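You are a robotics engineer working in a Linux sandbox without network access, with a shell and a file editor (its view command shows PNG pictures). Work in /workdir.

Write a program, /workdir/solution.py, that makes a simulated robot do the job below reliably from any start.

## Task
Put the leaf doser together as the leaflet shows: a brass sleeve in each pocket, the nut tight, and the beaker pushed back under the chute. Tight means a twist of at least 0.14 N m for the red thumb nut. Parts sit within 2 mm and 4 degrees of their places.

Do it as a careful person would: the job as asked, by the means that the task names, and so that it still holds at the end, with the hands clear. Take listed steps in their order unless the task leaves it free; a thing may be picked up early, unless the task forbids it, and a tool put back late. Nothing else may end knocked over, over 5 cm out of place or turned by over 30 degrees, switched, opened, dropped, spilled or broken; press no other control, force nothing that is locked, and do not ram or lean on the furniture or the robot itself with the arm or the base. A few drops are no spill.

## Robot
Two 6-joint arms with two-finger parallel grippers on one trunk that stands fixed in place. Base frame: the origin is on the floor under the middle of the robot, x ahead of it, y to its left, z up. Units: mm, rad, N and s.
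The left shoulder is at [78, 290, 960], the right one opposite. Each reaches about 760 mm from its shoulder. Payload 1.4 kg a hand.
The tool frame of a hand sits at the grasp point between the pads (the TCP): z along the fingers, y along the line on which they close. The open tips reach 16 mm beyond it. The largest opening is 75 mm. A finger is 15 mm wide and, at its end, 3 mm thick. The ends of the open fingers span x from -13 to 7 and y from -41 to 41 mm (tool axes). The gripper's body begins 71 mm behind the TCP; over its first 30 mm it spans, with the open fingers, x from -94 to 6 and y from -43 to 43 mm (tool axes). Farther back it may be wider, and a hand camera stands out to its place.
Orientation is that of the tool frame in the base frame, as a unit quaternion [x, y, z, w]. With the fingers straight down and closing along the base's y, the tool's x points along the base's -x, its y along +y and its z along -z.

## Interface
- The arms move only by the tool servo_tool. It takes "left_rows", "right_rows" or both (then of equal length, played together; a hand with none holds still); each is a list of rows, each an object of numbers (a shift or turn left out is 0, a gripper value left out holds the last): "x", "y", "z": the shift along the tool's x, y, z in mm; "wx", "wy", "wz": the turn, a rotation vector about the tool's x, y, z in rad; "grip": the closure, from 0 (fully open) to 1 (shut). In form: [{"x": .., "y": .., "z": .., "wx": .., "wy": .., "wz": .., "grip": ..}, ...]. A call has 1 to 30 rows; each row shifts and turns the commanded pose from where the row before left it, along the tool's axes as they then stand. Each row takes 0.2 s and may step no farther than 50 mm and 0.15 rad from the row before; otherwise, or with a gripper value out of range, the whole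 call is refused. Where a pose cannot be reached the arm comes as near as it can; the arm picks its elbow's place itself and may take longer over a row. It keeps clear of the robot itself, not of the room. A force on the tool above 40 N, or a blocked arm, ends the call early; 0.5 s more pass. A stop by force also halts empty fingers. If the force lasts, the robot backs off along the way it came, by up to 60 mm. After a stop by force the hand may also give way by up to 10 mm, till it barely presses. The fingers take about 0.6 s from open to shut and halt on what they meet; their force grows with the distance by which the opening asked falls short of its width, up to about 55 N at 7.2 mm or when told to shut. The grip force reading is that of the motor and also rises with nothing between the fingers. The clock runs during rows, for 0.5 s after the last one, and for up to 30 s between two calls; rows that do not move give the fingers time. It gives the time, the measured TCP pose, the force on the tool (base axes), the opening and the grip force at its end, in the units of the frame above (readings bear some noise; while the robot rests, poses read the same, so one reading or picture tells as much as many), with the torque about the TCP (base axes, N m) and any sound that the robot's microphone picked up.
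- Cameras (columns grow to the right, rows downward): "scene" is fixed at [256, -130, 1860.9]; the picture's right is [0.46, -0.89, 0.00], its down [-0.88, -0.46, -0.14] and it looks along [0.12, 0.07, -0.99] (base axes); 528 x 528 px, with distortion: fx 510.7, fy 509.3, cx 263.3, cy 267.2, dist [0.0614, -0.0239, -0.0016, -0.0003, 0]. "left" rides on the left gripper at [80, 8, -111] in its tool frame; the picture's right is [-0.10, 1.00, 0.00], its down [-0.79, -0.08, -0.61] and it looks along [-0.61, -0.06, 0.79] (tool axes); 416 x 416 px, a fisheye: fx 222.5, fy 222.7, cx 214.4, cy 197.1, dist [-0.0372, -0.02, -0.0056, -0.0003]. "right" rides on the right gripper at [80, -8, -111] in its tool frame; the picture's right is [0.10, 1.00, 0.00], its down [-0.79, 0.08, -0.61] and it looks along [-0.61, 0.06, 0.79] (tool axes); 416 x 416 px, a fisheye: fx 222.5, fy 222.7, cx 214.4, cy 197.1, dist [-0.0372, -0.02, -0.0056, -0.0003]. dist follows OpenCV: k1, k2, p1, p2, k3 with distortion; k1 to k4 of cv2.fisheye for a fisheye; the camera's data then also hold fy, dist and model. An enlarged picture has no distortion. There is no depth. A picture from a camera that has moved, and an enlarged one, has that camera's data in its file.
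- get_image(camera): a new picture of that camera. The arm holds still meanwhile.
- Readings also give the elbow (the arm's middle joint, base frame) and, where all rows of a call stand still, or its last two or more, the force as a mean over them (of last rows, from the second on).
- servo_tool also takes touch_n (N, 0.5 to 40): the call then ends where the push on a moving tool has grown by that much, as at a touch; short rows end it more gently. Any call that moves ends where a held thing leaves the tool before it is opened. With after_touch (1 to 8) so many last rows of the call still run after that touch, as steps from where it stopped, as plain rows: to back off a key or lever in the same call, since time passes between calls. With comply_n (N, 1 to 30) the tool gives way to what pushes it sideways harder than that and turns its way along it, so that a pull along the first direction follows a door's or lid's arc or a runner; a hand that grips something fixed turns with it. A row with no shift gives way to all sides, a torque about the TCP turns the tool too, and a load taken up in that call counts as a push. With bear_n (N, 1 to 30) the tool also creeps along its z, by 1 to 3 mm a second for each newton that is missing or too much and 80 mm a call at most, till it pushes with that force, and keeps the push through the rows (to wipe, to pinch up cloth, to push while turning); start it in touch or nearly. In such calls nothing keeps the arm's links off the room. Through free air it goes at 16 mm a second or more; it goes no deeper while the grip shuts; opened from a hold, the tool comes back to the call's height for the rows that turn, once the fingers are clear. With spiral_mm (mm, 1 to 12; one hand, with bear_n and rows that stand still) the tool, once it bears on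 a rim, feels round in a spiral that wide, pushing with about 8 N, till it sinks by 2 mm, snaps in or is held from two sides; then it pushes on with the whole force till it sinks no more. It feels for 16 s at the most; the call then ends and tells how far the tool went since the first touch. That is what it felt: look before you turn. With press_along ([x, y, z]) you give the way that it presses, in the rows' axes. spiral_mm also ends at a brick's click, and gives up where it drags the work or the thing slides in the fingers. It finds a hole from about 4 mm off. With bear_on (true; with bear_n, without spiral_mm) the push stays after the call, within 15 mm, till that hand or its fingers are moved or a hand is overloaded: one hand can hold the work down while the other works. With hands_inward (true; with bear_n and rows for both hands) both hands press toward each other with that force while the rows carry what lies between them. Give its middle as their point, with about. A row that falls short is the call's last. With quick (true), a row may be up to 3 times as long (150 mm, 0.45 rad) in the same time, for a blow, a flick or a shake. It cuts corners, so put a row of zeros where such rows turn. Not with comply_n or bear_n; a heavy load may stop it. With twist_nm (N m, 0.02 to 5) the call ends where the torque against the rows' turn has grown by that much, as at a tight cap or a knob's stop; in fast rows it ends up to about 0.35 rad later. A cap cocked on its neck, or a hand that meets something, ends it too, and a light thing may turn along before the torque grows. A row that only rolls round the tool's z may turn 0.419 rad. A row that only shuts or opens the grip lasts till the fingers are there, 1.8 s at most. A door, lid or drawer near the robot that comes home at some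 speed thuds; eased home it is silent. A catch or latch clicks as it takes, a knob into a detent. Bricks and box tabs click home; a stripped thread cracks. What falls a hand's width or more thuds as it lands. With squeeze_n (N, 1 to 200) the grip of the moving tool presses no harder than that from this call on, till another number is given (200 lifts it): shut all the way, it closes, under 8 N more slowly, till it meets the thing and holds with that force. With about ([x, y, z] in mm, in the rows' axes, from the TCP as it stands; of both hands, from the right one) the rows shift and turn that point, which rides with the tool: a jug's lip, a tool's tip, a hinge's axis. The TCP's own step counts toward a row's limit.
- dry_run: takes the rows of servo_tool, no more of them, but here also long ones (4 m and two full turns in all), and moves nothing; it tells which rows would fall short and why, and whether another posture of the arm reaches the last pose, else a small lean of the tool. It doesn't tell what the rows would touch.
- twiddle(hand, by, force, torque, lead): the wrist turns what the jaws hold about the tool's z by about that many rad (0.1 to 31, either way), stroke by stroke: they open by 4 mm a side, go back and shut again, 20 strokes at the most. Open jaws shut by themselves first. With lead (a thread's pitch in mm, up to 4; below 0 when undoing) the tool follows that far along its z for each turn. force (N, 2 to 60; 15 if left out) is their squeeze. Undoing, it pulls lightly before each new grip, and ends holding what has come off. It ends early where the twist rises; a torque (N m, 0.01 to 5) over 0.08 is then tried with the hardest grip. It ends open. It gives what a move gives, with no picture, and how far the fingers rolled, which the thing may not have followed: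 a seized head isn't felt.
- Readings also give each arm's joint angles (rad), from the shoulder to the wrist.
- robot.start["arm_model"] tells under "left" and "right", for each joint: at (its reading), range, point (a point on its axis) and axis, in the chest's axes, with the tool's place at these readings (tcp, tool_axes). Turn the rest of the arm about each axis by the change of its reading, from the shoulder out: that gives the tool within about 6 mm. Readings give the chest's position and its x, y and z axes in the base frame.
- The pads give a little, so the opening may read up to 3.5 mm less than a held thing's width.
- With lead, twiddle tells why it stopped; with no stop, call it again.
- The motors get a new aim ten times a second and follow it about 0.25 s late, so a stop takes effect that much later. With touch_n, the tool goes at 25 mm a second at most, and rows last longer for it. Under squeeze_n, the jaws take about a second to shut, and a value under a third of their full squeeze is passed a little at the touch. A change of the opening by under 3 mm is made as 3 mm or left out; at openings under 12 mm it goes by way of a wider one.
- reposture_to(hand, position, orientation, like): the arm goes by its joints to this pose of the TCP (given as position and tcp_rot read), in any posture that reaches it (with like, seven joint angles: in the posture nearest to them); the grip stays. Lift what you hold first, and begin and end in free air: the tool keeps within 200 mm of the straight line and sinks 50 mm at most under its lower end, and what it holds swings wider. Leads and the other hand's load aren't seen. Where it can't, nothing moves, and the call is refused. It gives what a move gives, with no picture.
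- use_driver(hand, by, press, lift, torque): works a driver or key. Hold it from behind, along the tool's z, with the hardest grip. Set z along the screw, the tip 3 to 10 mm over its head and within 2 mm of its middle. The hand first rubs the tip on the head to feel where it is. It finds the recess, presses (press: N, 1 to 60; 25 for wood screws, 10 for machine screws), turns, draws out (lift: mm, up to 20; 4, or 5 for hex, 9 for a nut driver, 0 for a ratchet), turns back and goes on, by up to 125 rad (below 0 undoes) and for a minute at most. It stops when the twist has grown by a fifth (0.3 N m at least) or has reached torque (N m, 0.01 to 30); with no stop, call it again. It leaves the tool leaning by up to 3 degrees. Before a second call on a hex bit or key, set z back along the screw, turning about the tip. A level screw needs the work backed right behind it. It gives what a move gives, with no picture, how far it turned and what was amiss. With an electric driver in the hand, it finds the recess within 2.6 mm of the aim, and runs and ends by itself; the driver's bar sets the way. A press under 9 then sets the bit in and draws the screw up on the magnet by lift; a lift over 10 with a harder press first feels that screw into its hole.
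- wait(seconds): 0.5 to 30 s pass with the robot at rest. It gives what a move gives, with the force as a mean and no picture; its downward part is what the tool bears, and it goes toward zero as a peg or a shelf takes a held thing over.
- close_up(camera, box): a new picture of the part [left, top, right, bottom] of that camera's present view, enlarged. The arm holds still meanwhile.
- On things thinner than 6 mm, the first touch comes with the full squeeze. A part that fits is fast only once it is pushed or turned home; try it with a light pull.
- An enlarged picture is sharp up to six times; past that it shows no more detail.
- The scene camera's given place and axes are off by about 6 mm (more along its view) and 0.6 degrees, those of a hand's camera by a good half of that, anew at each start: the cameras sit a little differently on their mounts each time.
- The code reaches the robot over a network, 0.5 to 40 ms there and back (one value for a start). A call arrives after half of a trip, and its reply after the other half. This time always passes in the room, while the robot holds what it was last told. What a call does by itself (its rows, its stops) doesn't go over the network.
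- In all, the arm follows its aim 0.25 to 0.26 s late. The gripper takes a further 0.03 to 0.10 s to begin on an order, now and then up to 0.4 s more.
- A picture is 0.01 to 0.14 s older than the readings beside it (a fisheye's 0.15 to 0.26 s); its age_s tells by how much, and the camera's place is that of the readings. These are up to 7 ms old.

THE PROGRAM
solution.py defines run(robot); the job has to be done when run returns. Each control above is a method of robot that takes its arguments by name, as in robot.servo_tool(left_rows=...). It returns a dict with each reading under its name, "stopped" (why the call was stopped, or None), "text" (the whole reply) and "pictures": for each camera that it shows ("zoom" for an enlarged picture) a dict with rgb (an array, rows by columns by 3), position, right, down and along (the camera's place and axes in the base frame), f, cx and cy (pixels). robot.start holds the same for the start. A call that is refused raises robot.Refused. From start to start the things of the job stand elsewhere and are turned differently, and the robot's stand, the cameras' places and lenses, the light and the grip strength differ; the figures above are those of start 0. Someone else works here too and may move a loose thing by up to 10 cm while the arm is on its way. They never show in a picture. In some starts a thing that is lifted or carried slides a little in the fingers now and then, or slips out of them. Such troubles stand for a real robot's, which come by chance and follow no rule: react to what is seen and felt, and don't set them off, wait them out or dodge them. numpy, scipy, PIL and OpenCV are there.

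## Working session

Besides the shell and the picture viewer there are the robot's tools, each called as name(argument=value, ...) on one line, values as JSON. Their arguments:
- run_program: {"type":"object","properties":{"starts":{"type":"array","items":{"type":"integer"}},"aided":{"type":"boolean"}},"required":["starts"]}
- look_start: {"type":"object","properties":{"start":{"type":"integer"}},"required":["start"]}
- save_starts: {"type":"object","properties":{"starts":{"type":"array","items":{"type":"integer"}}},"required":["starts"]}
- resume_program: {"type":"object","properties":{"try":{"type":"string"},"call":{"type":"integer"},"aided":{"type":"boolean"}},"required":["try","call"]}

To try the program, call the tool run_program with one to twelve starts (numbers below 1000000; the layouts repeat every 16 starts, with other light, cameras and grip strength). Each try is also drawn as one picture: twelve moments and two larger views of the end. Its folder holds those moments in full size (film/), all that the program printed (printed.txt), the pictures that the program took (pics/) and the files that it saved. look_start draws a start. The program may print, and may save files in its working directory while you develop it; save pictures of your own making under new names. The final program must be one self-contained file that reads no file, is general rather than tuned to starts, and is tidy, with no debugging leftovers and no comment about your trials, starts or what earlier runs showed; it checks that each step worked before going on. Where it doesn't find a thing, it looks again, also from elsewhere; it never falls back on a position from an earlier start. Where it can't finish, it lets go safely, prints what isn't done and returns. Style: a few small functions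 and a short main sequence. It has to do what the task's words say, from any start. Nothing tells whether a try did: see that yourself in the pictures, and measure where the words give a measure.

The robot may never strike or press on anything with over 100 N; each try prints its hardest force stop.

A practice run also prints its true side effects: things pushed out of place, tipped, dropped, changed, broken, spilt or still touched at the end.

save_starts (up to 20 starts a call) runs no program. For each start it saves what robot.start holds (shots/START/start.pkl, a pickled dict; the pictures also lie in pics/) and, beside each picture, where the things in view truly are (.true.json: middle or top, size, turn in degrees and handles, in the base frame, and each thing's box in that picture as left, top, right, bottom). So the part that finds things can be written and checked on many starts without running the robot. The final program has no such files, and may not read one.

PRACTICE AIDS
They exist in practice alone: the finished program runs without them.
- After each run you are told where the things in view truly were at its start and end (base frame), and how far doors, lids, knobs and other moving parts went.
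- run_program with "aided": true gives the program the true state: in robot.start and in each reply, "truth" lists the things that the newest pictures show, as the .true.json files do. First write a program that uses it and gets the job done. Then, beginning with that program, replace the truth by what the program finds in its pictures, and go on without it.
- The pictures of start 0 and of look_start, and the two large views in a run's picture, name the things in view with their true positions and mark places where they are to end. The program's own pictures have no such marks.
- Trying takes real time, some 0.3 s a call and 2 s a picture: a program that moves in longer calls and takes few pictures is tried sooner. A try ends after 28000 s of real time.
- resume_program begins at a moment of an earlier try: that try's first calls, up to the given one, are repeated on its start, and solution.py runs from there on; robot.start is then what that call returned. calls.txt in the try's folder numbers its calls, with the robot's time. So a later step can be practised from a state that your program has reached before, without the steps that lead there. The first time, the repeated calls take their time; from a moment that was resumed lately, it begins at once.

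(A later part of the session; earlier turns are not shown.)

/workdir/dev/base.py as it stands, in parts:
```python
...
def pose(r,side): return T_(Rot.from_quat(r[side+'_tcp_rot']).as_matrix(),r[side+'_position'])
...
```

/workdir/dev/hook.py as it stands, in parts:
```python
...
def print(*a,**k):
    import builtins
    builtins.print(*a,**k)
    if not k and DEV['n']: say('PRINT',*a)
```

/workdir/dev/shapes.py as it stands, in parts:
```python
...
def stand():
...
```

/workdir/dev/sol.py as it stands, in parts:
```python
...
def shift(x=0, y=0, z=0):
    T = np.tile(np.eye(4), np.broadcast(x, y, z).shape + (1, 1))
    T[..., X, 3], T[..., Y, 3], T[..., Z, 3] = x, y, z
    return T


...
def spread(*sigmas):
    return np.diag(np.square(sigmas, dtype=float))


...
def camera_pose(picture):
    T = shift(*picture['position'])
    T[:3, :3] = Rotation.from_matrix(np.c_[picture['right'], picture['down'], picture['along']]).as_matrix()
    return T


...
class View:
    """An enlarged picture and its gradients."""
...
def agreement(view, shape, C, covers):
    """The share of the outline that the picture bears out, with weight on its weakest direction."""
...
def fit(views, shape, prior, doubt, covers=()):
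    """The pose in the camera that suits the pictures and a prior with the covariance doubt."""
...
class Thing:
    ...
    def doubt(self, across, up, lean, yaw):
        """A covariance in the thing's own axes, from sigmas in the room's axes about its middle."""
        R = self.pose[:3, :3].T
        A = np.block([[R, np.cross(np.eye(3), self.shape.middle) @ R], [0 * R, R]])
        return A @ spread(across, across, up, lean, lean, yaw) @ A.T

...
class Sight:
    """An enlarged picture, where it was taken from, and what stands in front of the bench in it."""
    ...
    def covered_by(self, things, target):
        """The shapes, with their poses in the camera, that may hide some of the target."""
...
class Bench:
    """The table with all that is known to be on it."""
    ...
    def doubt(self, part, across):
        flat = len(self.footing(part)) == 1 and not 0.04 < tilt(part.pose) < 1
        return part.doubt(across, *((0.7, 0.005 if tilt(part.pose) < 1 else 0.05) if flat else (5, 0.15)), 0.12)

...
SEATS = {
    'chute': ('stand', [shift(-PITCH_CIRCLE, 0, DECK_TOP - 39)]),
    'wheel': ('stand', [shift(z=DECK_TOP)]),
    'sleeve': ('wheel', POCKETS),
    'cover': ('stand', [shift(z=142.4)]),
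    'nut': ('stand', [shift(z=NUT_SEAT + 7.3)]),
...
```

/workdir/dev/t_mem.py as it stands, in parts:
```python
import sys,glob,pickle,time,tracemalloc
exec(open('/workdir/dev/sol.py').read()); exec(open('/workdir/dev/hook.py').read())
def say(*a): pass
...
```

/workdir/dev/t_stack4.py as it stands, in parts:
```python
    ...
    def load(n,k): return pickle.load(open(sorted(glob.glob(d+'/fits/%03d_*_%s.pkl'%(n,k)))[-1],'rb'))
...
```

View /workdir/runs/044_start184/film.png

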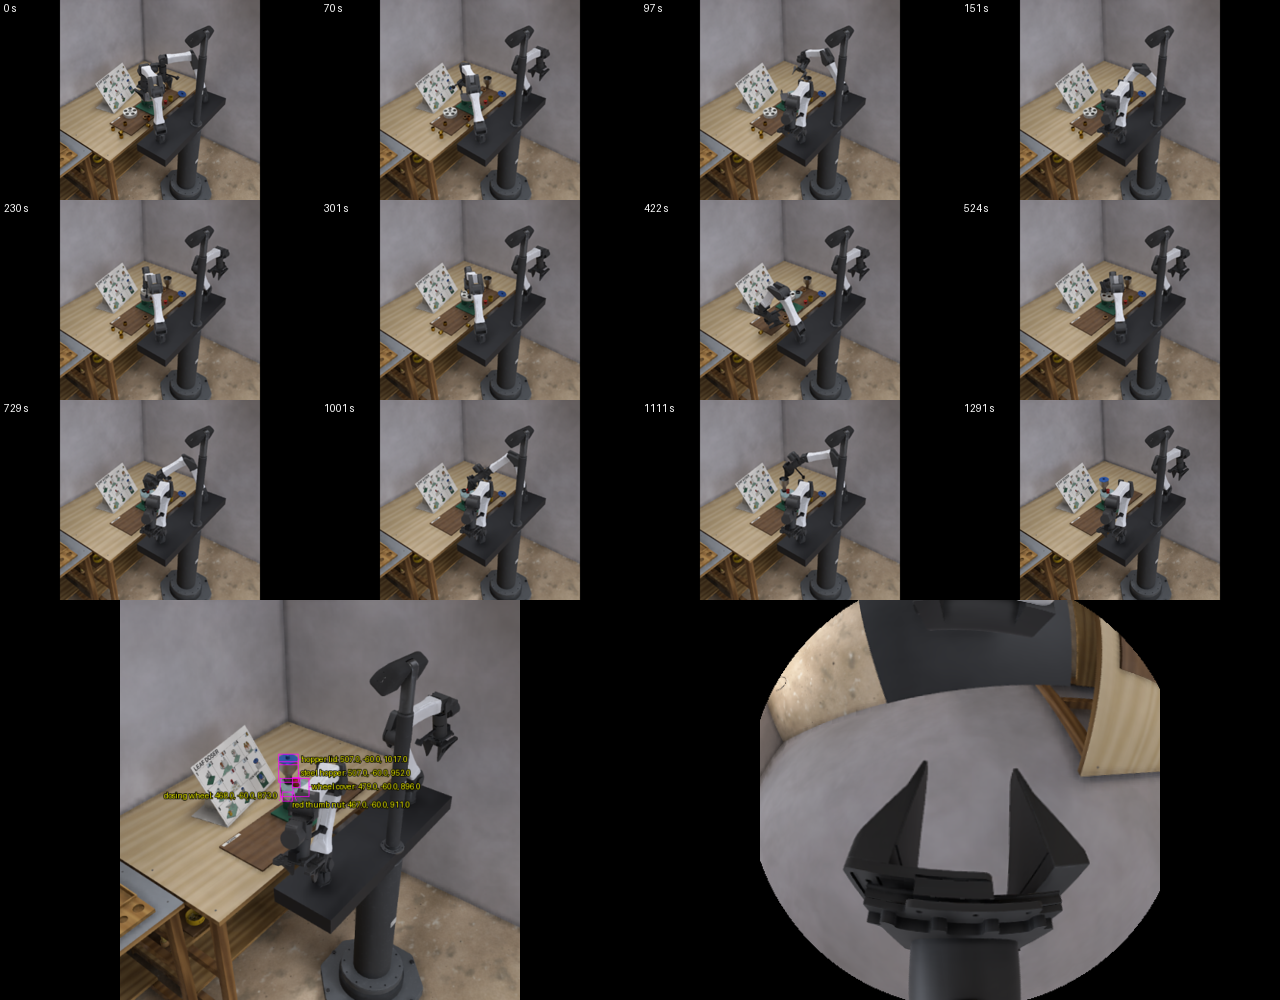

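```bash
cd /workdir; python3 - <<'E'
import cv2,numpy as np
ims=[cv2.resize(cv2.imread(f'runs/044_start184/pics/{n}_zoom.png'),(620,620),interpolation=cv2.INTER_CUBIC) for n in (523,528,532,534)]
cv2.imwrite('pics/a.png',np.vstack([np.hstack(ims[:2]),np.hstack(ims[2:])]))
E
for r in runs/041_* runs/040_* runs/039_* runs/038_*; do [ -f $r/log.txt ] && { echo $r; sed -n '/===== push the beaker/,$p' $r/log.txt | grep -v "held\|plan\|update" | tail -9 | cut -c1-170; }; done | head -150
```

```text
runs/041_start160
539   fit r beaker 0.69 [ 1.9  0.6 -0.7  0.1  0.2 -0. ] sd [2.1 2.1 5.  1.7 1.7 1.7] -> [0.5 0.2 0.3 0.4 0.4 1.7]
539 END beaker True
541   fit r stand 0.47 [ 0.2 -0.8  0.3 -0.2  0.  -0. ] sd [1.2 2.  1.9 0.4 0.2 0.2] -> [0.6 0.4 0.2 0.1 0.1 0.2]
541   fit r beaker 0.72 [ 0.   0.6 -0.6 -0.  -0.1 -0. ] sd [2.1 2.1 0.4 0.2 0.2 0.6] -> [0.8 0.2 0.1 0.2 0.2 0.6]
542   app [ 0.7  0.2 -0.5] q [-0.3  2.3 -5.6  6.9 -3.   1.2] F [-0.4, -1.9, 1.9]
545   fit r stand 0.48 [ 0.6 -1.3  0.2 -0.2  0.  -0.1] sd [1.3 1.9 1.7 0.4 0.2 0.3] -> [0.7 0.3 0.2 0.1 0.1 0.2]
545   fit r beaker 0.75 [-1.8  0.  -0.9 -0.3 -0.2  0. ] sd [2.2 2.1 5.  1.7 1.7 1.7] -> [0.8 0.2 0.3 0.4 1.  1.7]
545 END beaker True
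548 PRINT DONE
runs/041_start161
519   fit l stand 0.43 [ 4.4  0.7  4.5 -0.4  0.1  0.2] sd [5.3 8.6 7.4 1.6 0.9 0.7] -> [1.2 0.7 0.3 0.2 0.2 0.5]
519   fit l beaker 0.61 [ 0.   0.6 -1.1 -0.1 -0.2  0.1] sd [2.3 2.2 0.4 0.3 0.3 0.7] -> [0.8 0.2 0.2 0.2 0.2 0.7]
520   app [ 15.3 -16.   27.6] q [ -2.4 -29.2 -24.7 -75.9  51.3  16.2] F [-3.3, 0.3, 8.8]
523   fit l stand 0.43 [-0.  -0.3 -0.2  0.  -0.1  0. ] sd [1.5 2.1 1.8 0.4 0.3 0.5] -> [1.  0.5 0.1 0.1 0.1 0.4]
523   fit l beaker 0.63 [-4.8 -1.8 -0.9  0.1  0.3 -0.1] sd [2.3 2.2 5.  1.7 1.7 1.8] -> [0.8 0.2 0.3 0.4 1.  1.8]
525   fit l stand 0.49 [-1.  -2.5 -1.5 -0.2 -0.1 -0.2] sd [4.4 3.5 4.8 0.5 0.7 0.5] -> [0.6 0.3 0.3 0.1 0.1 0.2]
525   fit l beaker 0.57 [-0.5 -0.7 -0.2 -0.1  0.   0. ] sd [2.2 2.1 5.  1.7 1.7 1.7] -> [0.5 0.4 0.4 0.3 0.3 1.7]
525 END beaker True
528 PRINT DONE
runs/041_start162
475   fit r stand 0.52 [ 1.3 -1.2  1.7  0.  -0.2 -0.2] sd [1.  1.7 1.5 0.3 0.2 0.3] -> [0.6 0.4 0.2 0.1 0.1 0.2]
475   fit r beaker 0.76 [-0.3  3.  -0.4  0.  -0.  -0. ] sd [2.1 2.1 0.4 0.2 0.2 0.6] -> [0.7 0.2 0.1 0.2 0.2 0.6]
476   app [ 0.3  1.6 -1.8] q [ 1.   9.7 -7.3 -4.  -1.6  4.1] F [-1.0, -1.7, 1.9]
479   fit r stand 0.48 [ 0.7  1.3  1.4  0.2 -0.   0.1] sd [1.1 1.8 1.8 0.4 0.2 0.3] -> [0.7 0.3 0.1 0.1 0.1 0.2]
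479   fit r beaker 0.71 [-2.  -1.3 -1.  -0.2 -0.3  0. ] sd [2.2 2.1 5.  1.7 1.7 1.7] -> [0.8 0.2 0.3 0.4 1.  1.7]
481   fit r stand 0.54 [-3.8  3.5 -2.8  0.5 -0.1  0.4] sd [4.  3.3 3.6 0.7 0.6 0.4] -> [0.3 0.4 0.5 0.1 0.1 0.2]
481   fit r beaker 0.59 [ 1.1  0.9 -1.1  1.2 -0.4 -0. ] sd [2.1 2.1 5.  1.7 1.7 1.7] -> [0.3 0.7 0.9 0.3 0.3 1.7]
481 END beaker True
483 PRINT DONE
runs/041_start163
487   fit r beaker 0.68 [ 0.7  1.3 -0.6  0.2  1.2 -0. ] sd [2.1 2.1 5.  1.7 1.7 1.7] -> [0.5 0.2 0.2 0.4 0.4 1.7]
487 END beaker True
489   fit r stand 0.45 [ 0.7 -1.3  0.2 -0.1  0.  -0.1] sd [1.  1.7 1.6 0.3 0.2 0.3] -> [0.6 0.6 0.2 0.2 0.1 0.2]
489   fit r beaker 0.68 [ 0.6  0.4 -0.4 -0.1 -0.  -0. ] sd [2.1 2.1 0.4 0.2 0.2 0.6] -> [0.7 0.3 0.1 0.2 0.2 0.6]
490   app [ 1.1  3.2 -0.4] q [ 1.4  7.2 -8.5 -4.8  2.5  5.7] F [-0.7, -1.1, 1.4]
493   fit r stand 0.51 [ 0.6 -0.8  0.8 -0.1 -0.  -0.1] sd [1.4 1.9 2.  0.3 0.3 0.3] -> [0.8 0.4 0.2 0.1 0.1 0.2]
493   fit r beaker 0.70 [-1.4 -0.4 -1.  -0.2  0.1  0. ] sd [2.2 2.1 5.  1.7 1.7 1.7] -> [0.8 0.2 0.3 0.4 1.1 1.7]
493 END beaker True
496 PRINT DONE
runs/041_start164
485   fit l stand 0.44 [ 3.9 -2.7  2.2 -0.5 -0.2  0.2] sd [2.8 4.4 4.3 0.7 0.5 0.6] -> [1.1 0.6 0.3 0.2 0.2 0.4]
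485   fit l beaker 0.68 [ 2.6  0.9 -0.5  0.  -0.1  0.1] sd [2.3 2.1 0.4 0.3 0.2 0.7] -> [0.8 0.3 0.2 0.2 0.2 0.7]
486   app [ 1.  -0.8 -0. ] q [-0.5  4.8 -4.3 -5.1  2.7  5.1] F [-0.7, 1.3, 1.5]
489   fit l stand 0.37 [ 0.4 -0.8  0.3 -0.   0.1 -0.1] sd [1.6 1.9 1.8 0.4 0.3 0.4] -> [0.9 0.5 0.2 0.1 0.1 0.3]
489   fit l beaker 0.67 [-2.6 -0.1 -0.9  0.3  0.2 -0.1] sd [2.3 2.2 5.  1.7 1.7 1.8] -> [0.8 0.2 0.3 0.4 1.2 1.8]
491   fit l stand 0.65 [-2.9  0.9 -3.2  0.1  0.4  0.1] sd [3.7 2.9 3.1 0.4 0.5 0.5] -> [0.6 0.2 0.4 0.1 0.1 0.2]
491   fit l beaker 0.58 [ 1.9 -0.3 -0.2 -0.5 -0.9  0. ] sd [2.2 2.1 5.  1.7 1.7 1.7] -> [0.6 0.3 0.7 0.4 0.4 1.7]
491 END beaker True
494 PRINT DONE
runs/041_start165
503   fit r beaker 0.68 [ 1.2  0.7 -1.2  0.3  0.7 -0. ] sd [2.1 2.1 5.  1.7 1.7 1.7] -> [0.5 0.2 0.2 0.4 0.4 1.7]
503 END beaker True
505   fit r stand 0.43 [ 0.1 -0.9 -0.4  0.   0.  -0.1] sd [1.3 1.9 1.8 0.3 0.3 0.3] -> [0.7 0.6 0.3 0.2 0.1 0.2]
505   fit r beaker 0.64 [ 0.6 -0.1 -0.  -0.1  0.  -0. ] sd [2.1 2.1 0.4 0.2 0.2 0.6] -> [0.8 0.3 0.2 0.2 0.2 0.6]
506   app [-1.   1.  -1.9] q [ 3.1  4.5 -3.3  4.7  0.   1.9] F [-0.5, -0.9, 1.6]
509   fit r stand 0.51 [ 1.   0.6  1.5 -0.  -0.2  0. ] sd [1.5 1.8 2.  0.3 0.3 0.3] -> [0.8 0.3 0.2 0.1 0.1 0.2]
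509   fit r beaker 0.63 [-0.5 -0.6 -0.5 -0.3  0.2  0. ] sd [2.2 2.1 5.  1.7 1.7 1.7] -> [0.8 0.2 0.4 0.4 1.2 1.7]
509 END beaker True
512 PRINT DONE
runs/041_start166
564   app [ 0.3 -0.1  0.8] q [-0.5 -2.3 -1.9  4.5  2.5  1.1] F [-0.9, 0.4, 1.6]
567   fit l stand 0.46 [-0.7 -0.5 -0.3  0.1  0.2 -0.2] sd [1.6 2.  1.8 0.4 0.3 0.4] -> [1.  0.4 0.2 0.2 0.1 0.3]
567   fit l beaker 0.64 [-2.8 -0.8 -0.9  0.3  0.3 -0. ] sd [2.3 2.2 5.  1.7 1.7 1.7] -> [0.8 0.2 0.4 0.5 1.2 1.7]
569   fit l stand 0.49 [ 0.3 -2.4  0.2 -0.1 -0.7  0.4] sd [1.8 3.2 3.  0.6 0.4 0.4] -> [0.3 0.2 0.3 0.1 0.1 0.2]
569   fit l beaker 0.58 [-1.7 -0.3  0.9  0.  -0.3  0. ] sd [2.1 2.1 5.  1.7 1.7 1.7] -> [0.6 0.2 0.4 0.3 0.4 1.7]
571   fit l stand 0.56 [-2.2  2.6 -0.2 -0.1  0.2  0.1] sd [2.8 3.1 2.2 0.4 0.4 0.3] -> [0.5 0.2 0.7 0.1 0.2 0.2]
571   fit l beaker 0.54 [ 0.5  0.5  2.1 -0.4 -0.5 -0. ] sd [2.2 2.1 5.1 1.7 1.7 1.7] -> [0.6 0.3 1.8 0.3 0.4 1.7]
571 END beaker True
574 PRINT DONE
runs/041_start167
491   fit r stand 0.48 [ 0.3 -1.3  0.3 -0.  -0.  -0.1] sd [1.2 1.8 1.8 0.3 0.2 0.3] -> [0.6 0.6 0.2 0.1 0.1 0.2]
491   fit r beaker 0.74 [ 0.3  0.7 -0.5  0.  -0.  -0. ] sd [2.1 2.1 0.4 0.2 0.2 0.6] -> [0.8 0.2 0.2 0.2 0.2 0.6]
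492   app [-0.5  0.6 -1.6] q [-0.5  2.6 -1.7  4.   7.2  0.6] F [-0.8, -1.2, 1.9]
495   fit r stand 0.48 [ 0.3 -0.1  0.4  0.2  0.  -0.1] sd [1.4 1.9 1.8 0.3 0.3 0.3] -> [0.8 0.4 0.2 0.1 0.1 0.2]
495   fit r beaker 0.68 [-2.9  0.  -0.9  0.1  0.1  0. ] sd [2.2 2.1 5.  1.7 1.7 1.7] -> [0.7 0.2 0.4 0.5 1.2 1.7]
497   fit r stand 0.67 [ 0.1  0.3 -0.8  0.1 -0.1  0.1] sd [3.5 3.3 2.8 0.4 0.5 0.3] -> [0.5 0.2 0.4 0.1 0.1 0.2]
497   fit r beaker 0.57 [ 2.1 -0.  -0.8  0.4 -1.1  0. ] sd [2.2 2.1 5.  1.7 1.7 1.7] -> [0.6 0.2 0.8 0.3 0.3 1.7]
497 END beaker True
499 PRINT DONE
runs/041_start170
575   fit r beaker 0.67 [ 1.1  0.9 -1.7  0.1  0.4 -0. ] sd [2.1 2.1 5.  1.7 1.7 1.7] -> [0.5 0.2 0.2 0.4 0.4 1.7]
575 END beaker True
577   fit r stand 0.32 [ 0.3 -0.9 -0.1 -0.  -0.  -0.1] sd [1.3 1.8 1.8 0.3 0.3 0.3] -> [0.7 0.7 0.3 0.2 0.1 0.2]
577   fit r beaker 0.62 [ 0.8 -1.2  0.1 -0.   0.  -0. ] sd [2.1 2.1 0.4 0.2 0.2 0.6] -> [0.8 0.3 0.2 0.2 0.2 0.6]
578   app [-0.1 -1.3 -1.5] q [-3.1  0.4 -1.6  8.9  3.1  0.8] F [-1.4, -1.4, 1.2]
581   fit r stand 0.37 [ 0.2  0.3  0.3 -0.  -0.1  0. ] sd [1.6 1.8 2.3 0.3 0.3 0.3] -> [0.8 0.4 0.2 0.2 0.1 0.2]
581   fit r beaker 0.56 [ 0.1 -0.9  0.  -0.8  0.2  0. ] sd [2.2 2.1 5.  1.7 1.7 1.7] -> [0.8 0.2 0.3 0.5 1.1 1.7]
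581 END beaker True
584 PRINT DONE
runs/041_start186
585   fit r beaker 0.70 [ 1.8  0.1 -1.  -0.2  0.6 -0. ] sd [2.1 2.1 5.  1.7 1.7 1.7] -> [0.5 0.2 0.2 0.4 0.4 1.7]
585 END beaker True
587   fit r stand 0.42 [-0.2 -1.3 -0.6 -0.1  0.  -0.1] sd [1.3 1.8 1.9 0.3 0.3 0.3] -> [0.7 0.6 0.3 0.2 0.1 0.2]
587   fit r beaker 0.67 [ 1.1 -1.3 -0.  -0.   0.  -0. ] sd [2.1 2.1 0.4 0.2 0.2 0.6] -> [0.8 0.3 0.1 0.2 0.2 0.6]
588   app [-0.9 -0.4 -2.5] q [ 0.3  5.1 -0.7  1.8  0.3  2.5] F [-0.7, -0.5, 1.4]
591   fit r stand 0.44 [ 1.1  0.2  2.2 -0.2 -0.1  0. ] sd [1.6 1.7 2.3 0.3 0.3 0.3] -> [0.8 0.4 0.2 0.1 0.1 0.2]
591   fit r beaker 0.64 [-1.4  0.3 -1.  -0.3  0.   0. ] sd [2.2 2.1 5.  1.7 1.7 1.7] -> [0.8 0.2 0.3 0.5 1.2 1.7]
591 END beaker True
594 PRINT DONE
runs/040_start154
runs/039_start108
503   fit r beaker 0.63 [ 0.4 -1.4 -1.2  0.   1.6  0. ] sd [2.1 2.1 5.  1.7 1.7 1.7] -> [0.5 0.2 0.2 0.4 0.4 1.7]
503 END beaker True
508   fit l stand 0.31 [ 1.3 -6.2  3.  -0.4 -0.  -0.7] sd [2.8 4.5 4.1 0.7 0.5 0.6] -> [1.1 0.8 0.3 0.2 0.2 0.3]
508   fit l beaker 0.64 [ 0.8 -3.2 -0.2 -0.  -0.1  0.1] sd [2.2 2.2 0.4 0.3 0.2 0.7] -> [0.8 0.4 0.2 0.3 0.2 0.7]
509   app [ 0.3 -0.9 -0.6] q [-2.6  5.3 -7.2  4.7  6.5 -2.6] F [-1.1, -0.6, 1.8]
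512   fit l stand 0.41 [ 0.3 -1.2  0.9 -0.1  0.2 -0.3] sd [1.5 1.9 1.8 0.4 0.3 0.4] -> [1.  0.5 0.2 0.2 0.1 0.3]
512   fit l beaker 0.51 [-2.  -0.  -0.9  0.3  0.4 -0. ] sd [2.3 2.2 5.  1.7 1.7 1.7] -> [0.9 0.2 0.3 0.5 1.1 1.7]
512 END beaker True
515 PRINT DONE
runs/039_start116
464   fit r beaker 0.71 [ 0.5  0.8 -1.3 -0.2  0.1 -0. ] sd [2.1 2.1 5.  1.7 1.7 1.7] -> [0.5 0.2 0.2 0.3 0.3 1.7]
464 END beaker True
469   fit l stand 0.46 [ 2.4 -1.2  0.2  0.1  0.1  0. ] sd [2.8 4.4 4.3 0.8 0.5 0.6] -> [1.  0.6 0.3 0.2 0.2 0.3]
469   fit l beaker 0.68 [-0.2  0.4 -0.6  0.  -0.1  0. ] sd [2.2 2.2 0.4 0.2 0.2 0.7] -> [0.7 0.3 0.1 0.2 0.2 0.7]
470   app [-0.2  0.5 -1.1] q [-0.4  5.   1.1 -6.5  1.9  1.2] F [-0.7, 0.8, 1.5]
473   fit l stand 0.47 [ 0.3  0.1  0.9  0.  -0.   0. ] sd [1.5 1.9 1.8 0.4 0.3 0.4] -> [0.9 0.4 0.2 0.1 0.1 0.3]
473   fit l beaker 0.65 [-1.5  0.4 -1.1  0.2  0.1 -0. ] sd [2.3 2.2 5.  1.7 1.7 1.7] -> [0.8 0.2 0.3 0.5 1.1 1.7]
473 END beaker True
476 PRINT DONE
runs/039_start138
runs/039_start144
504   fit r beaker 0.68 [ 0.4 -1.2 -1.   0.1  0.2  0. ] sd [2.1 2.1 5.  1.7 1.7 1.7] -> [0.5 0.2 0.3 0.4 0.4 1.7]
504 END beaker True
506   fit r stand 0.49 [ 0.1 -0.  -1.  -0.2  0.1 -0. ] sd [1.2 1.8 1.8 0.3 0.2 0.2] -> [0.6 0.3 0.2 0.2 0.1 0.2]
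506   fit r beaker 0.71 [ 0.3 -1.1  0.2 -0.  -0.   0. ] sd [2.1 2.  0.4 0.2 0.2 0.6] -> [0.8 0.2 0.2 0.2 0.2 0.6]
507   app [-0.5  1.4 -0.7] q [ 3.5  2.2 -5.9  8.5 -2.3  6.8] F [-0.3, -0.5, 2.1]
510   fit r stand 0.46 [ 1.7  0.3  1.9  0.1 -0.   0. ] sd [1.4 1.9 1.8 0.3 0.3 0.3] -> [0.7 0.3 0.1 0.1 0.1 0.2]
510   fit r beaker 0.73 [-0.1  1.5 -1.  -0.1 -0.4 -0. ] sd [2.2 2.1 5.  1.7 1.7 1.7] -> [0.7 0.3 0.3 0.5 1.  1.7]
510 END beaker True
513 PRINT DONE
runs/039_start147
456   fit r beaker 0.70 [ 1.9  0.9 -0.8  0.   0.6 -0. ] sd [2.1 2.1 5.  1.7 1.7 1.7] -> [0.5 0.2 0.2 0.4 0.4 1.7]
456 END beaker True
458   fit r stand 0.42 [ 0.5 -1.   0.8  0.1 -0.1 -0.2] sd [1.1 1.8 1.6 0.3 0.2 0.3] -> [0.6 0.7 0.3 0.2 0.1 0.2]
458   fit r beaker 0.73 [ 1.3 -0.7  0.1 -0.1  0.  -0. ] sd [2.1 2.1 0.4 0.2 0.2 0.6] -> [0.7 0.3 0.1 0.2 0.2 0.6]
459   app [-0.6 -0.3 -3.7] q [-0.3 10.  -0.6 -5.8  3.2 -0.2] F [-1.0, -1.4, 2.2]
462   fit r stand 0.41 [ 0.2  0.   0.1 -0.3 -0.   0.1] sd [1.4 1.9 2.  0.3 0.3 0.3] -> [0.7 0.5 0.2 0.2 0.1 0.2]
462   fit r beaker 0.73 [-1.1 -0.5 -0.4 -0.4  0.1  0. ] sd [2.2 2.1 5.  1.7 1.7 1.7] -> [0.7 0.2 0.3 0.4 1.1 1.7]
462 END beaker True
465 PRINT DONE
runs/039_start149
483   fit r beaker 0.69 [ 1.9 -0.2 -0.8 -0.   1.  -0. ] sd [2.1 2.1 5.  1.7 1.7 1.7] -> [0.5 0.2 0.2 0.4 0.4 1.7]
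483 END beaker True
485   fit r stand 0.40 [-0.1  0.2 -0.4 -0.   0.1  0. ] sd [1.3 1.9 1.8 0.3 0.3 0.3] -> [0.7 0.6 0.3 0.2 0.1 0.2]
485   fit r beaker 0.68 [ 1.2 -0.8  0.2 -0.1  0.  -0. ] sd [2.1 2.1 0.4 0.2 0.2 0.6] -> [0.8 0.3 0.2 0.2 0.2 0.6]
486   app [-1.1 -0.7 -1.9] q [ 0.1  0.7 -0.8 11.5 -0.1  9.5] F [-1.3, -1.1, 1.9]
489   fit r stand 0.43 [-0.  -0.4  0.1 -0.2 -0.1 -0. ] sd [1.5 1.8 2.  0.3 0.3 0.3] -> [0.8 0.4 0.2 0.2 0.1 0.2]
489   fit r beaker 0.67 [-0.9 -0.4 -0.1 -0.5  0.3  0. ] sd [2.2 2.1 5.  1.7 1.7 1.7] -> [0.8 0.2 0.3 0.4 1.1 1.7]
```

View /workdir/pics/a.png

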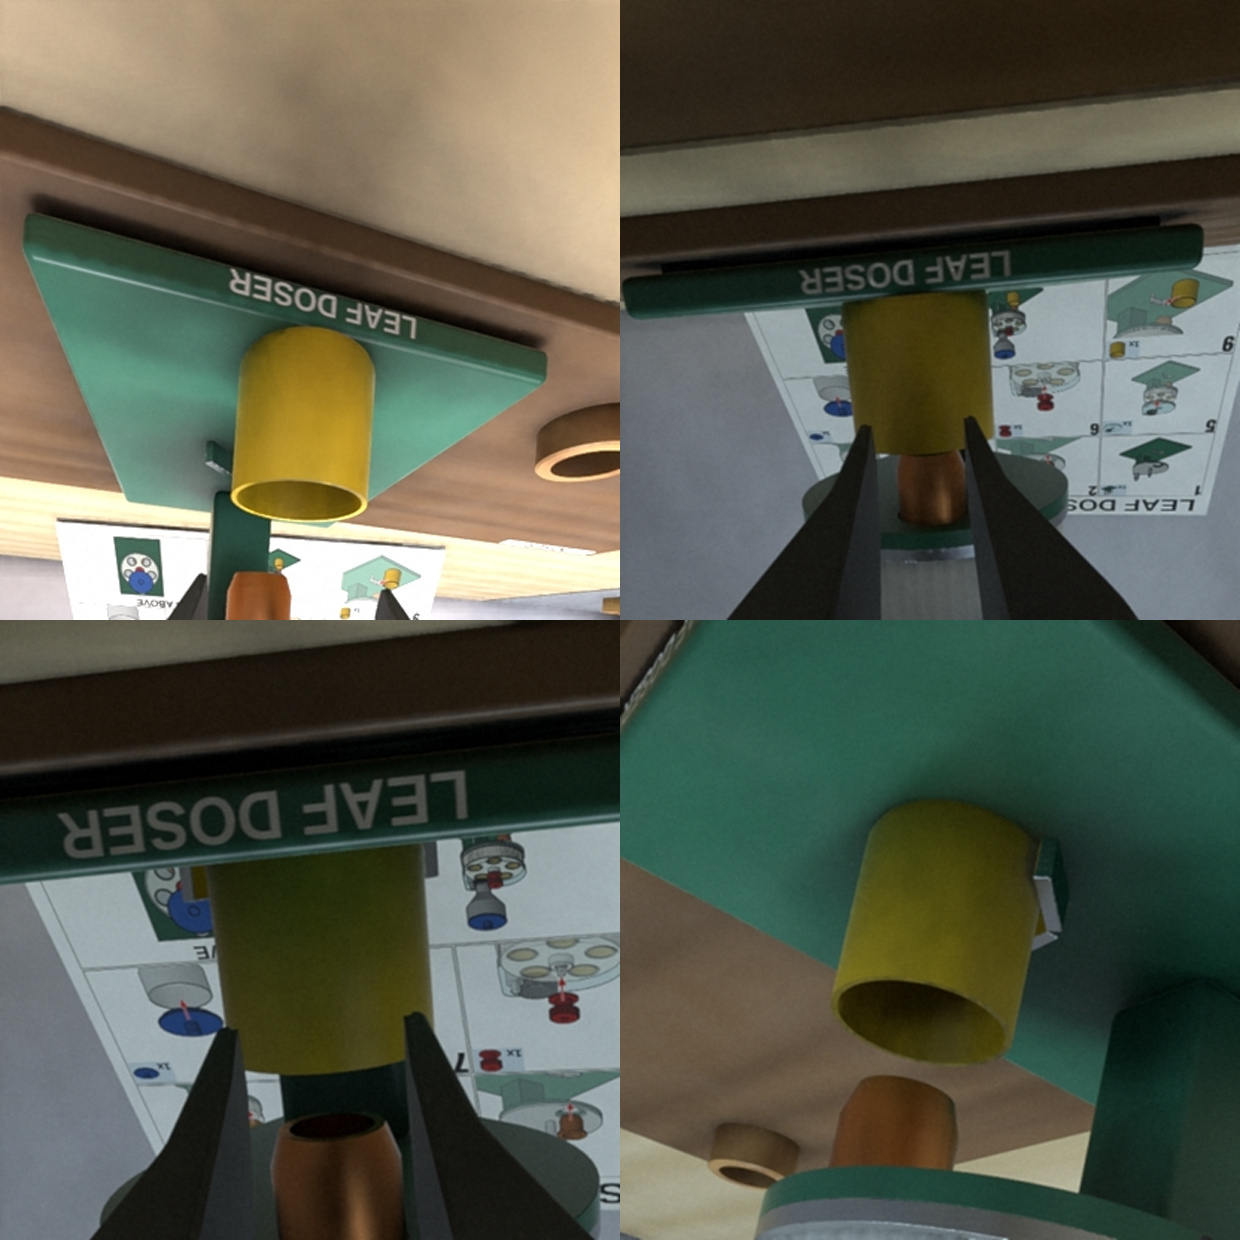

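```bash
cd /workdir; export OMP_NUM_THREADS=1; cat > dev/t_beak.py <<'E'
import sys,glob,json
from PIL import Image
exec(open('/workdir/dev/sol.py').read()); np.set_printoptions(precision=1,suppress=True,linewidth=200); cv2.setNumThreads(1)
def pic(f):
    d=json.load(open(f)); d['rgb']=np.array(Image.open(f.replace('.json','.png')).convert('RGB')); return d
ST={0:(455,-10),1:(455,40),2:(455,90),3:(555,-10),4:(505,40),5:(555,-60),6:(505,40),7:(505,-60),8:(455,-60),9:(505,-60),10:(605,-60),11:(505,40),12:(505,40),13:(505,-10),14:(455,-60),15:(505,-60)}
T={182:(478,40),179:(529,-10),180:(479,40),181:(529,-60),183:(479,-60),198:(478,40),184:(426,-58),185:(479,-60),218:(579,-60),187:(479,40),188:(479,40),189:(477,-11)}
for s,t in T.items():
    x0,y0=ST[s%16]; b=Bench(shift(x0+12.5,y0,740)); home=b.pose@shift(-40,0,14)
    print(s,'truth',np.array(t)-home[:2,3])
    fs=sorted(glob.glob(f'runs/044_start{s}/pics/*_zoom.json'))[-5:]
    P=[pic(f) for f in fs]
    k=max(i for i,p in enumerate(P) if p['position'][2]<800 and 0) if 0 else 0
    for f,p in zip(fs,P):
        cam=camera_pose(p); v=View(p); best=None
        beaker=Thing('beaker',home); chute=Thing('chute',b.pose@SEATS['chute'][1][0]); wheel=Thing('wheel',b.pose@shift(z=112))
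        for rep in range(3):
            sight=Sight(v,cam,[],12); C=fit([v],b.stand.shape,inv(cam)@b.pose,spread(12,12,12,.04,.04,.04),sight.covered_by([beaker,chute,wheel],b.stand))
            if best is None or C[2]>best[2]: best=C
        cam=b.pose@inv(best[0]); sight=Sight(v,cam); out=[]
        for th,d in ((beaker,(2,.3,.003,.01)),(chute,(1,.3,.003,.01))):
            cov=sight.covered_by([b.stand,chute,wheel,beaker],th); C=fit([v],th.shape,inv(cam)@th.pose,th.doubt(*d),cov)[0]
            out+=[(cam@C-th.pose)[:3,3],round(agreement(v,th.shape,C,cov),2)]
        print('   ',f[-13:-10],(cam-home)[:3,3].round(),'%.2f'%best[2],*out)
E
python3 dev/t_beak.py
```

```text
182 truth [0.5 0. ]
    502 [-188.  -52.   56.] 0.39 [ 0.7 -4.7  0. ] 0.05 [-0.1  0.3 -0. ] 0.06
    504 [-181.  -58.   41.] 0.42 [ 0.4 -6.6  0.3] 0.14 [0. 0. 0.] 0
    507 [-193.  -57.   87.] 0.59 [ 0.7 -2.   0. ] 0.06 [-0.8  0.8 -0.3] 0.54
    512 [-239.    5.   16.] 0.31 [-0.2  4.2  0. ] 0.16 [ 0.4 -0.3 -0.2] 0.58
    517 [-224.  -28.   16.] 0.17 [-1.   5.4 -0.1] 0.13 [ 0.6 -1.  -0.3] 0.06
179 truth [1.5 0. ]
    522 [-191.  -50.   45.] 0.40 [ 0.4 -4.3  0. ] 0.08 [-0.  -0.1  0.1] 0.12
    524 [-180.  -48.   29.] 0.35 [ 1.2 -3.9  0.1] 0.14 [ 0.2  0.3 -0.2] 0.06
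    527 [-185.  -54.   72.] 0.50 [ 0.  -2.2 -0.1] 0.06 [-0.4  0.4 -0.2] 0.57
    529 [-230.   -4.   17.] 0.40 [-0.8 -5.6  0. ] 0.11 [ 0.6  0.5 -0.2] 0.51
    534 [-211.  -11.   11.] 0.41 [ 2.2  0.8 -0.5] 0.33 [ 0.6  1.3 -0.3] 0.55
180 truth [1.5 0. ]
    537 [-190.  -65.   70.] 0.33 [-2.3  9.5  0. ] 0.07 [0.  0.6 0.4] 0.11
    539 [-178.  -55.   48.] 0.32 [ 0.3 -3.1 -0. ] 0.04 [ 0. -0.  0.] 0
    542 [-188.  -54.   93.] 0.57 [1.3 0.2 0.1] 0.05 [-1.   1.  -0.3] 0.6
    547 [-242.    7.   13.] 0.32 [-0.1  4.6 -0. ] 0.08 [ 0.7  0.2 -0.2] 0.45
    552 [-222.   12.   14.] 0.35 [-2.1 -0.5 -0.8] 0.49 [ 0.6 -0.6 -0.1] 0.52
181 truth [1.5 0. ]
    541 [-192.  -50.   34.] 0.46 [-0.2 -4.2  0.1] 0.12 [ 0.9 -0.1 -0.6] 0.11
    544 [-190.  -53.   80.] 0.57 [ 1.2 -5.4  0.1] 0.09 [-0.4  0.9 -0.2] 0.61
    546 [-223.  -14.   13.] 0.16 [ 0.5  0.3 -0.1] 0.1 [ 0.   0.1 -0. ] 0.08
    550 [-205.   -6.   10.] 0.17 [-2.1 -1.1  0.3] 0.13 [ 0.  -0.3 -0. ] 0.03
    552 [-198.  -21.  235.] 0.63 [ 1.2 -0.4 -0.1] 0.52 [0.1 0.2 0. ] 0.4
183 truth [1.5 0. ]
    547 [-194.  -35.   42.] 0.35 [-0.4  5.6 -0.5] 0.32 [ 0.4  0.  -0.4] 0.27
    550 [-201.  -34.   85.] 0.58 [-0.3  5.6  0. ] 0.14 [-0.5  0.3 -0.2] 0.64
    552 [-239.   -7.   14.] 0.37 [-0.1 -3.7  0. ] 0.1 [ 0.5  0.5 -0.3] 0.53
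    557 [-222.  -11.   11.] 0.45 [ 2.5  0.5 -0.5] 0.35 [ 0.6  1.6 -0.4] 0.55
    559 [-193.  -93.  251.] 0.73 [ 1.3 -0.2 -0.1] 0.52 [-0.1 -0.  -0. ] 0.39
198 truth [0.5 0. ]
    633 [-178.  -47.   57.] 0.41 [ 0.1 -0.1  0. ] 0.11 [-0.1  0.3 -0.2] 0.31
    637 [-191.  -55.   90.] 0.57 [-3.6  0.5 -0.3] 0.06 [-0.7  0.3 -0.3] 0.57
    642 [-238.   -7.   28.] 0.13 [-0.7 -1.5 -0.2] 0.13 [-0.1 -0.9  0. ] 0.15
    646 [-231.  -30.   11.] 0.18 [0.5 6.9 0.1] 0.27 [-0.2 -0.5  0.1] 0.08
    648 [-90.  -2. 233.] 0.62 [1.5 0.2 0. ] 0.5 [ 0.4 -0.   0. ] 0
184 truth [-1.5  2. ]
    520 [-183.  -36.   39.] 0.26 [-0.6  6.3 -0. ] 0.09 [ 0.2  0.4 -0.3] 0.09
    523 [-187.  -34.   83.] 0.63 [ 1.  -1.2  0.1] 0.1 [-0.3 -0.6 -0.2] 0.5
    528 [-239.    7.   -2.] 0.36 [-0.5  5.1  0. ] 0.1 [ 0.3  0.4 -0.1] 0.31
    532 [-221.   20.   -7.] 0.42 [ 0.4  2.7 -0.4] 0.59 [ 1.2  1.2 -0.2] 0.53
    534 [-118.  214.  154.] 0.58 [-0.4  1.2 -0.4] 0.45 [ 0.4  0.6 -0.1] 0.53
185 truth [1.5 0. ]
    514 [-176.  -47.   37.] 0.38 [ 0.8 -3.9  0. ] 0.1 [ 0.2  0.1 -0.2] 0.02
    517 [-182.  -51.   82.] 0.56 [ 1.2 -1.   0.1] 0.06 [-0.7  0.7 -0.2] 0.47
    519 [-225.   -3.   18.] 0.36 [-0.2 -2.7 -0. ] 0.1 [ 0.5 -0.2 -0.2] 0.48
    524 [-210.    8.   17.] 0.25 [-2.1  5.1 -0.1] 0.5 [-0.9  3.3  0.4] 0.5
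    526 [-148.   23.  257.] 0.55 [ 1.9 -0.6 -0. ] 0.45 [-0.2 -0.1 -0. ] 0.46
218 truth [1.5 0. ]
    674 [-208.  -35.   46.] 0.38 [-0.4  3.2  0. ] 0.08 [-0.  -1.   0.4] 0.28
    676 [-208.  -44.   33.] 0.39 [ 0.1 -1.4  0. ] 0.02 [-0.1 -0.3  0.1] 0.09
    679 [-196.  -29.   76.] 0.58 [-0.1  0.6 -0. ] 0.05 [-0.2 -0.4 -0.2] 0.54
    681 [-239.   -3.   15.] 0.38 [-0.5 -4.3 -0. ] 0.11 [ 0.6  0.1 -0.2] 0.52
    685 [-212.  -19.   -0.] 0.41 [-2.4 -7.9  0.3] 0.19 [ 0.1  1.1 -0. ] 0.03
187 truth [1.5 0. ]
    571 [-180.  -47.   39.] 0.29 [-0.3  2.3  0. ] 0.09 [ 0.  0. -0.] 0.01
    574 [-185.  -57.   82.] 0.47 [ 1.6 -2.5  0.2] 0.08 [-0.2 -1.3 -0.3] 0.43
    579 [-233.   14.    6.] 0.20 [ 0.3 -0.5 -0. ] 0.08 [-0.  -0.4 -0. ] 0.09
    583 [-205.   19.    2.] 0.37 [ 2.1 -4.  -0.4] 0.37 [ 0.4 -1.6 -0.2] 0.11
    586 [-72. 199. 286.] 0.71 [ 1.   0.4 -0.1] 0.54 [ 0.7 -0.3  0. ] 0
188 truth [1.5 0. ]
    528 [-183.  -50.   29.] 0.41 [ 0.8 -4.4  0. ] 0.1 [-0.2  1.6 -0.2] 0.17
    531 [-196.  -56.   73.] 0.59 [0.5 0.4 0.1] 0.04 [-0.8  1.  -0.3] 0.52
    536 [-239.   12.   13.] 0.36 [-0.   2.3 -0. ] 0.09 [ 0.4 -0.2 -0.2] 0.55
    540 [-223.   28.   -1.] 0.31 [ 0.  -1.9 -0. ] 0.02 [ 0.2 -1.4 -0.2] 0.08
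    543 [-205.  -27.  238.] 0.71 [ 1.6  0.  -0.1] 0.53 [-0.6 -0.3 -0.1] 0.45
189 truth [-0.5 -1. ]
    545 [-197.  -53.   60.] 0.35 [ 1.  -4.8  0. ] 0.07 [-0.2  0.7  0. ] 0.03
    547 [-167.  -47.   40.] 0.35 [ 0.5 -4.2 -0. ] 0.08 [ 0.3  0.2 -0.3] 0.05
    551 [-171.  -49.   86.] 0.43 [-1.2 -0.9 -0.1] 0.05 [ 0.4 -0.4  0.1] 0.22
    553 [-237.  -17.   20.] 0.14 [0.  0.8 0. ] 0.02 [ 0.4 -0.6 -0.2] 0.34
    557 [-206.  -19.   13.] 0.13 [ 1.9 -5.1 -0.3] 0.13 [-0.   0.5 -0. ] 0.01
```

```bash
cd /workdir; for r in runs/041_start16[0-4]; do echo $r; sed -n '/===== put the hopper/,/===== push/p' $r/log.txt | grep "LOOK\|SPINDLE\|END\|plan\|HIGH\|fit . hopper\|fit . lid" | cut -c1-130; done
```

```text
runs/041_start160
479 plan hopper right pitch 48 gap 40 stage 0 [] 1s
481   fit r hopper 0.53 [ 0.3 -2.1 -2.3 -0.8  0.7  0.3] sd [5.8 5.3 3.3 0.5 0.7 6.9] -> [0.5 0.3 0.2 0.2 0.2 6.9]
490 HIGH [-0.6 -1.8 24.4]
491 SPINDLE [ 0.5 -0.1  0. ]
493 LOOK [-0.9 -0.2 21.3]
495 LOOK [-0.3 -0.3  7.4]
499   fit r hopper 0.62 [-0.4  0.2 -1.  -0.7  0.8  0. ] sd [2.7 2.7 5.  1.7 1.7 1.7] -> [0.7 0.5 0.3 0.3 0.3 1.7]
499 END hopper True
501 plan lid right pitch 50 gap 40 stage 0 [] 1s
503   fit r lid 0.59 [ 4.6 -1.3 -1.3  0.4  1.4  0.1] sd [5.1 6.1 5.3 8.6 8.6 6.9] -> [0.6 0.2 0.3 0.3 0.3 6.9]
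512   fit r hopper 0.54 [ 0.6  1.5 -1.8 -0.3  0.   0.4] sd [3.7 3.3 3.7 0.6 0.7 0.7] -> [0.3 0.3 0.2 0.1 0.2 0.6]
512 HIGH [-1.2 -3.2 20.4]
514   fit r hopper 0.55 [-0.6 -0.1 -0.5 -0.   0.1 -0. ] sd [1.  0.8 0.9 0.3 0.3 0.6] -> [0.4 0.4 0.2 0.2 0.2 0.6]
514 LOOK [ 0.4 -0.6 14.8]
516   fit r hopper 0.47 [ 0.4  0.5  0.8  0.  -0.1  0. ] sd [1.  0.8 1.  0.3 0.3 0.6] -> [0.5 0.4 0.4 0.2 0.2 0.6]
516 LOOK [0.4 0.3 0.3]
519   fit r hopper 0.65 [-0.6 -0.7 -1.3 -0.1  0.1 -0. ] sd [1.5 1.1 1.5 0.2 0.3 0.5] -> [0.5 0.4 0.4 0.2 0.2 0.5]
519   fit r lid 0.60 [ 0.3 -0.1  0.4 -0.   0.  -0. ] sd [2.1 2.1 5.  1.7 1.7 1.8] -> [0.8 0.2 0.4 0.4 0.4 1.8]
519 END lid True
runs/041_start161
401 plan hopper right pitch 90 gap 52 stage 0 [] 0s
403   fit r hopper 0.04 [ 0.4  3.   1.2  3.6 -1.5  3.2] sd [6.  7.3 5.  4.  3.6 6.2] -> [3.1 0.4 1.6 0.8 2.4 5.1]
452 plan hopper right pitch 48 gap 40 stage 0 [] 1s
454   fit r hopper 0.63 [-3.4 -0.8 -0.5  0.2 -0.3 -0.1] sd [8.9 8.2 6.5 4.2 6.1 3.4] -> [0.4 0.3 0.2 0.2 0.2 3.1]
463 HIGH [-4.1  1.2 22.8]
464 SPINDLE [-0.1 -0.1  0. ]
466 LOOK [-1.2  0.1 20.1]
468 LOOK [ 0.4 -0.6  6.8]
472   fit r hopper 0.66 [ 0.3 -0.3 -1.7  0.1  1.1 -0. ] sd [2.7 2.7 5.  1.7 1.7 1.7] -> [0.7 0.4 0.3 0.3 0.3 1.7]
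472 END hopper True
474 plan lid right pitch 55 gap 40 stage 0 [] 1s
476   fit r lid 0.53 [ 1.7  0.6 -2.3 -1.3 -0.8 -0. ] sd [5.7 6.9 5.8 8.6 8.6 7. ] -> [0.6 0.1 0.3 0.2 0.3 7. ]
486   fit r hopper 0.61 [ 0.7  2.5 -2.3 -0.2  0.5  0.5] sd [4.2 3.2 4.6 0.6 0.8 0.6] -> [0.4 0.2 0.1 0.1 0.1 0.6]
486 HIGH [ 0.4 -3.4 24.3]
488   fit r hopper 0.55 [-0.2  0.2  0.6  0.1  0.  -0. ] sd [0.9 0.8 0.9 0.3 0.3 0.6] -> [0.4 0.3 0.2 0.2 0.2 0.6]
488 LOOK [ 0.  -0.9 16.2]
490   fit r hopper 0.63 [ 1.2  1.   0.9 -0.1 -0.1  0.1] sd [1.  0.8 1.  0.3 0.3 0.6] -> [0.4 0.4 0.2 0.2 0.2 0.6]
490 LOOK [0.4 1.1 0.1]
493   fit r hopper 0.58 [-0.7 -2.2 -2.  -0.2  0.1 -0.2] sd [1.5 1.1 1.5 0.2 0.3 0.5] -> [0.5 0.3 0.4 0.2 0.2 0.5]
493   fit r lid 0.63 [ 0.1  0.2  0.5  0.2 -0.2 -0. ] sd [2.1 2.1 5.  1.7 1.7 1.8] -> [1.  0.3 0.4 0.4 0.4 1.8]
493 END lid True
runs/041_start162
393 plan hopper right pitch 60 gap 40 stage 0 [] 1s
395   fit r hopper 0.30 [-11.2  -8.   -0.9   0.7   1.9  -0.5] sd [8.8 6.5 6.7 3.5 6.3 3.7] -> [0.9 0.5 0.2 0.3 0.3 3.1]
405 plan hopper right pitch 54 gap 40 stage 0 [] 1s
407   fit r hopper 0.73 [-0.5 -1.6 -1.5 -0.2 -0.5 -0. ] sd [ 9.4 10.3  5.8  8.5  7.3  8.5] -> [0.5 0.3 0.2 0.2 0.2 8.4]
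416 HIGH [-5.7 -1.4 20.1]
417 SPINDLE [ 0.4 -0.4  0. ]
419 LOOK [-2.3 -1.2 19.7]
421 LOOK [0.3 0.1 8.8]
427   fit r hopper 0.67 [-0.6  0.2 -0.7 -0.1  0.8 -0. ] sd [2.7 2.7 5.  1.7 1.7 1.7] -> [0.7 0.4 0.2 0.3 0.3 1.7]
427 END hopper True
429 plan lid left pitch 50 gap 40 stage 0 [] 1s
433   fit l lid 0.55 [ 3.9 -4.4  3.  -0.8 -2.1  0. ] sd [5.8 5.9 6.4 8.6 8.6 7. ] -> [0.6 0.2 0.3 0.3 0.3 7. ]
443   fit l hopper 0.60 [ 2.4  3.1 -3.   0.7  0.2  0.7] sd [3.7 4.1 3.7 0.8 0.7 0.8] -> [0.2 0.3 0.2 0.1 0.1 0.6]
443 HIGH [ 1.5 -3.4 27.1]
445   fit l hopper 0.60 [-0.9  0.1  0.2  0.   0.1 -0.1] sd [0.8 0.9 0.9 0.3 0.3 0.6] -> [0.3 0.4 0.2 0.2 0.2 0.6]
445 LOOK [ 0.1  0.7 14. ]
447   fit l hopper 0.58 [-0.2  0.  -0.1  0.  -0.1 -0.1] sd [0.8 1.  0.9 0.3 0.3 0.6] -> [0.4 0.4 0.3 0.2 0.2 0.6]
447 LOOK [ 0.3 -1.  -0.1]
450   fit l hopper 0.47 [-0.4  0.7 -1.8  0.1  0.  -0.1] sd [1.1 1.5 1.4 0.3 0.2 0.5] -> [0.3 0.5 0.4 0.2 0.2 0.5]
450   fit l lid 0.57 [ 0.1 -0.4  0.5 -0.2 -0.1 -0. ] sd [2.1 2.1 5.  1.7 1.7 1.8] -> [0.7 0.2 0.4 0.4 0.4 1.8]
450 END lid True
runs/041_start163
426 plan hopper right pitch 60 gap 40 stage 0 [] 0s
428   fit r hopper 0.69 [ 3.9  0.7  2.8 -0.7 -0.8  0.2] sd [8.5 4.6 5.3 3.1 6.5 3.6] -> [0.5 0.3 0.2 0.2 0.3 3. ]
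437 HIGH [-1.9 -1.3 21.1]
438 SPINDLE [-0.2 -1.   0. ]
440 LOOK [-1.4 -0.2 17.3]
442 LOOK [-0.1  1.1  8.1]
446   fit r hopper 0.61 [ 2.3  0.4 -0.4 -0.   0.2 -0. ] sd [2.7 2.7 5.  1.7 1.7 1.8] -> [0.7 0.4 0.2 0.3 0.3 1.8]
446 END hopper True
448 plan lid right pitch 60 gap 40 stage 0 [] 1s
450   fit r lid 0.59 [ 5.8 -3.2  0.6  0.1 -0.1  0.1] sd [5.2 6.1 5.6 8.6 8.6 6.9] -> [0.7 0.2 0.2 0.2 0.3 6.9]
459   fit r hopper 0.61 [ 0.6  2.4 -1.5 -0.2  0.7  0.4] sd [3.9 3.3 4.5 0.5 0.8 0.7] -> [0.3 0.2 0.1 0.1 0.1 0.6]
459 HIGH [-0.3 -1.5 22.5]
461   fit r hopper 0.60 [-0.   0.1  0.1  0.   0.  -0. ] sd [0.9 0.8 1.  0.3 0.3 0.6] -> [0.4 0.3 0.1 0.2 0.1 0.6]
461 LOOK [-0.3 -1.9 13.7]
463   fit r hopper 0.58 [-0.1  0.2  0.1  0.   0.   0. ] sd [0.9 0.8 1.1 0.3 0.3 0.6] -> [0.4 0.3 0.2 0.2 0.2 0.6]
463 LOOK [-0.2 -0.7  0.7]
466   fit r hopper 0.63 [ 0.1 -1.  -1.1 -0.1  0.  -0.1] sd [1.4 1.1 1.7 0.2 0.3 0.5] -> [0.4 0.3 0.3 0.2 0.1 0.5]
466   fit r lid 0.62 [ 0.7 -0.   0.1  0.  -0.2 -0. ] sd [2.1 2.1 5.  1.7 1.7 1.8] -> [1.  0.3 0.3 0.4 0.4 1.8]
466 END lid True
runs/041_start164
419 plan hopper right pitch 54 gap 40 stage 0 [] 1s
421   fit r hopper 0.50 [ 0.7 -3.9 -1.1 -0.8  0.7 -0.4] sd [7.3 6.1 5.7 0.7 0.9 6.9] -> [0.5 0.3 0.2 0.2 0.2 6.9]
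431 HIGH [-2.4  0.7 24.6]
432 SPINDLE [-0.2 -0.1  0. ]
434 LOOK [ 0.5 -1.2 20.9]
436 LOOK [0.2 1.2 7.8]
440   fit r hopper 0.58 [ 0.2  0.7 -0.9 -0.5  0.8  0. ] sd [2.7 2.7 5.  1.7 1.7 1.7] -> [0.7 0.5 0.2 0.3 0.3 1.7]
440 END hopper True
442 plan lid right pitch 55 gap 40 stage 0 [] 1s
444   fit r lid 0.49 [0.8 4.  0.1 1.1 0.9 0.1] sd [5.3 6.8 5.6 8.6 8.6 7. ] -> [0.6 0.2 0.2 0.2 0.2 6.9]
453   fit r hopper 0.53 [ 0.4  2.2 -1.9 -0.3  0.4  0.4] sd [3.9 3.1 4.6 0.6 0.8 0.6] -> [0.3 0.2 0.1 0.1 0.1 0.6]
453 HIGH [-1.2 -3.8 21.7]
455   fit r hopper 0.46 [ 0.1 -0.2  0.9 -0.  -0.1 -0. ] sd [0.9 0.8 0.9 0.3 0.3 0.6] -> [0.4 0.3 0.2 0.2 0.2 0.6]
455 LOOK [-1.1  0.8 14.2]
457   fit r hopper 0.58 [-0.  -0.8 -0.3 -0.   0.  -0.1] sd [1.  0.8 1.1 0.3 0.3 0.6] -> [0.4 0.4 0.2 0.2 0.2 0.6]
457 LOOK [0.4 0.7 0.1]
460   fit r hopper 0.50 [-0.  -0.6 -2.6 -0.1  0.1  0. ] sd [1.6 1.1 1.7 0.2 0.3 0.5] -> [0.5 0.3 0.4 0.2 0.2 0.5]
460   fit r lid 0.57 [ 0.8  0.5  0.1  0.1 -0.1  0. ] sd [2.1 2.1 5.  1.7 1.7 1.8] -> [0.9 0.2 0.4 0.4 0.4 1.8]
460 END lid True
```

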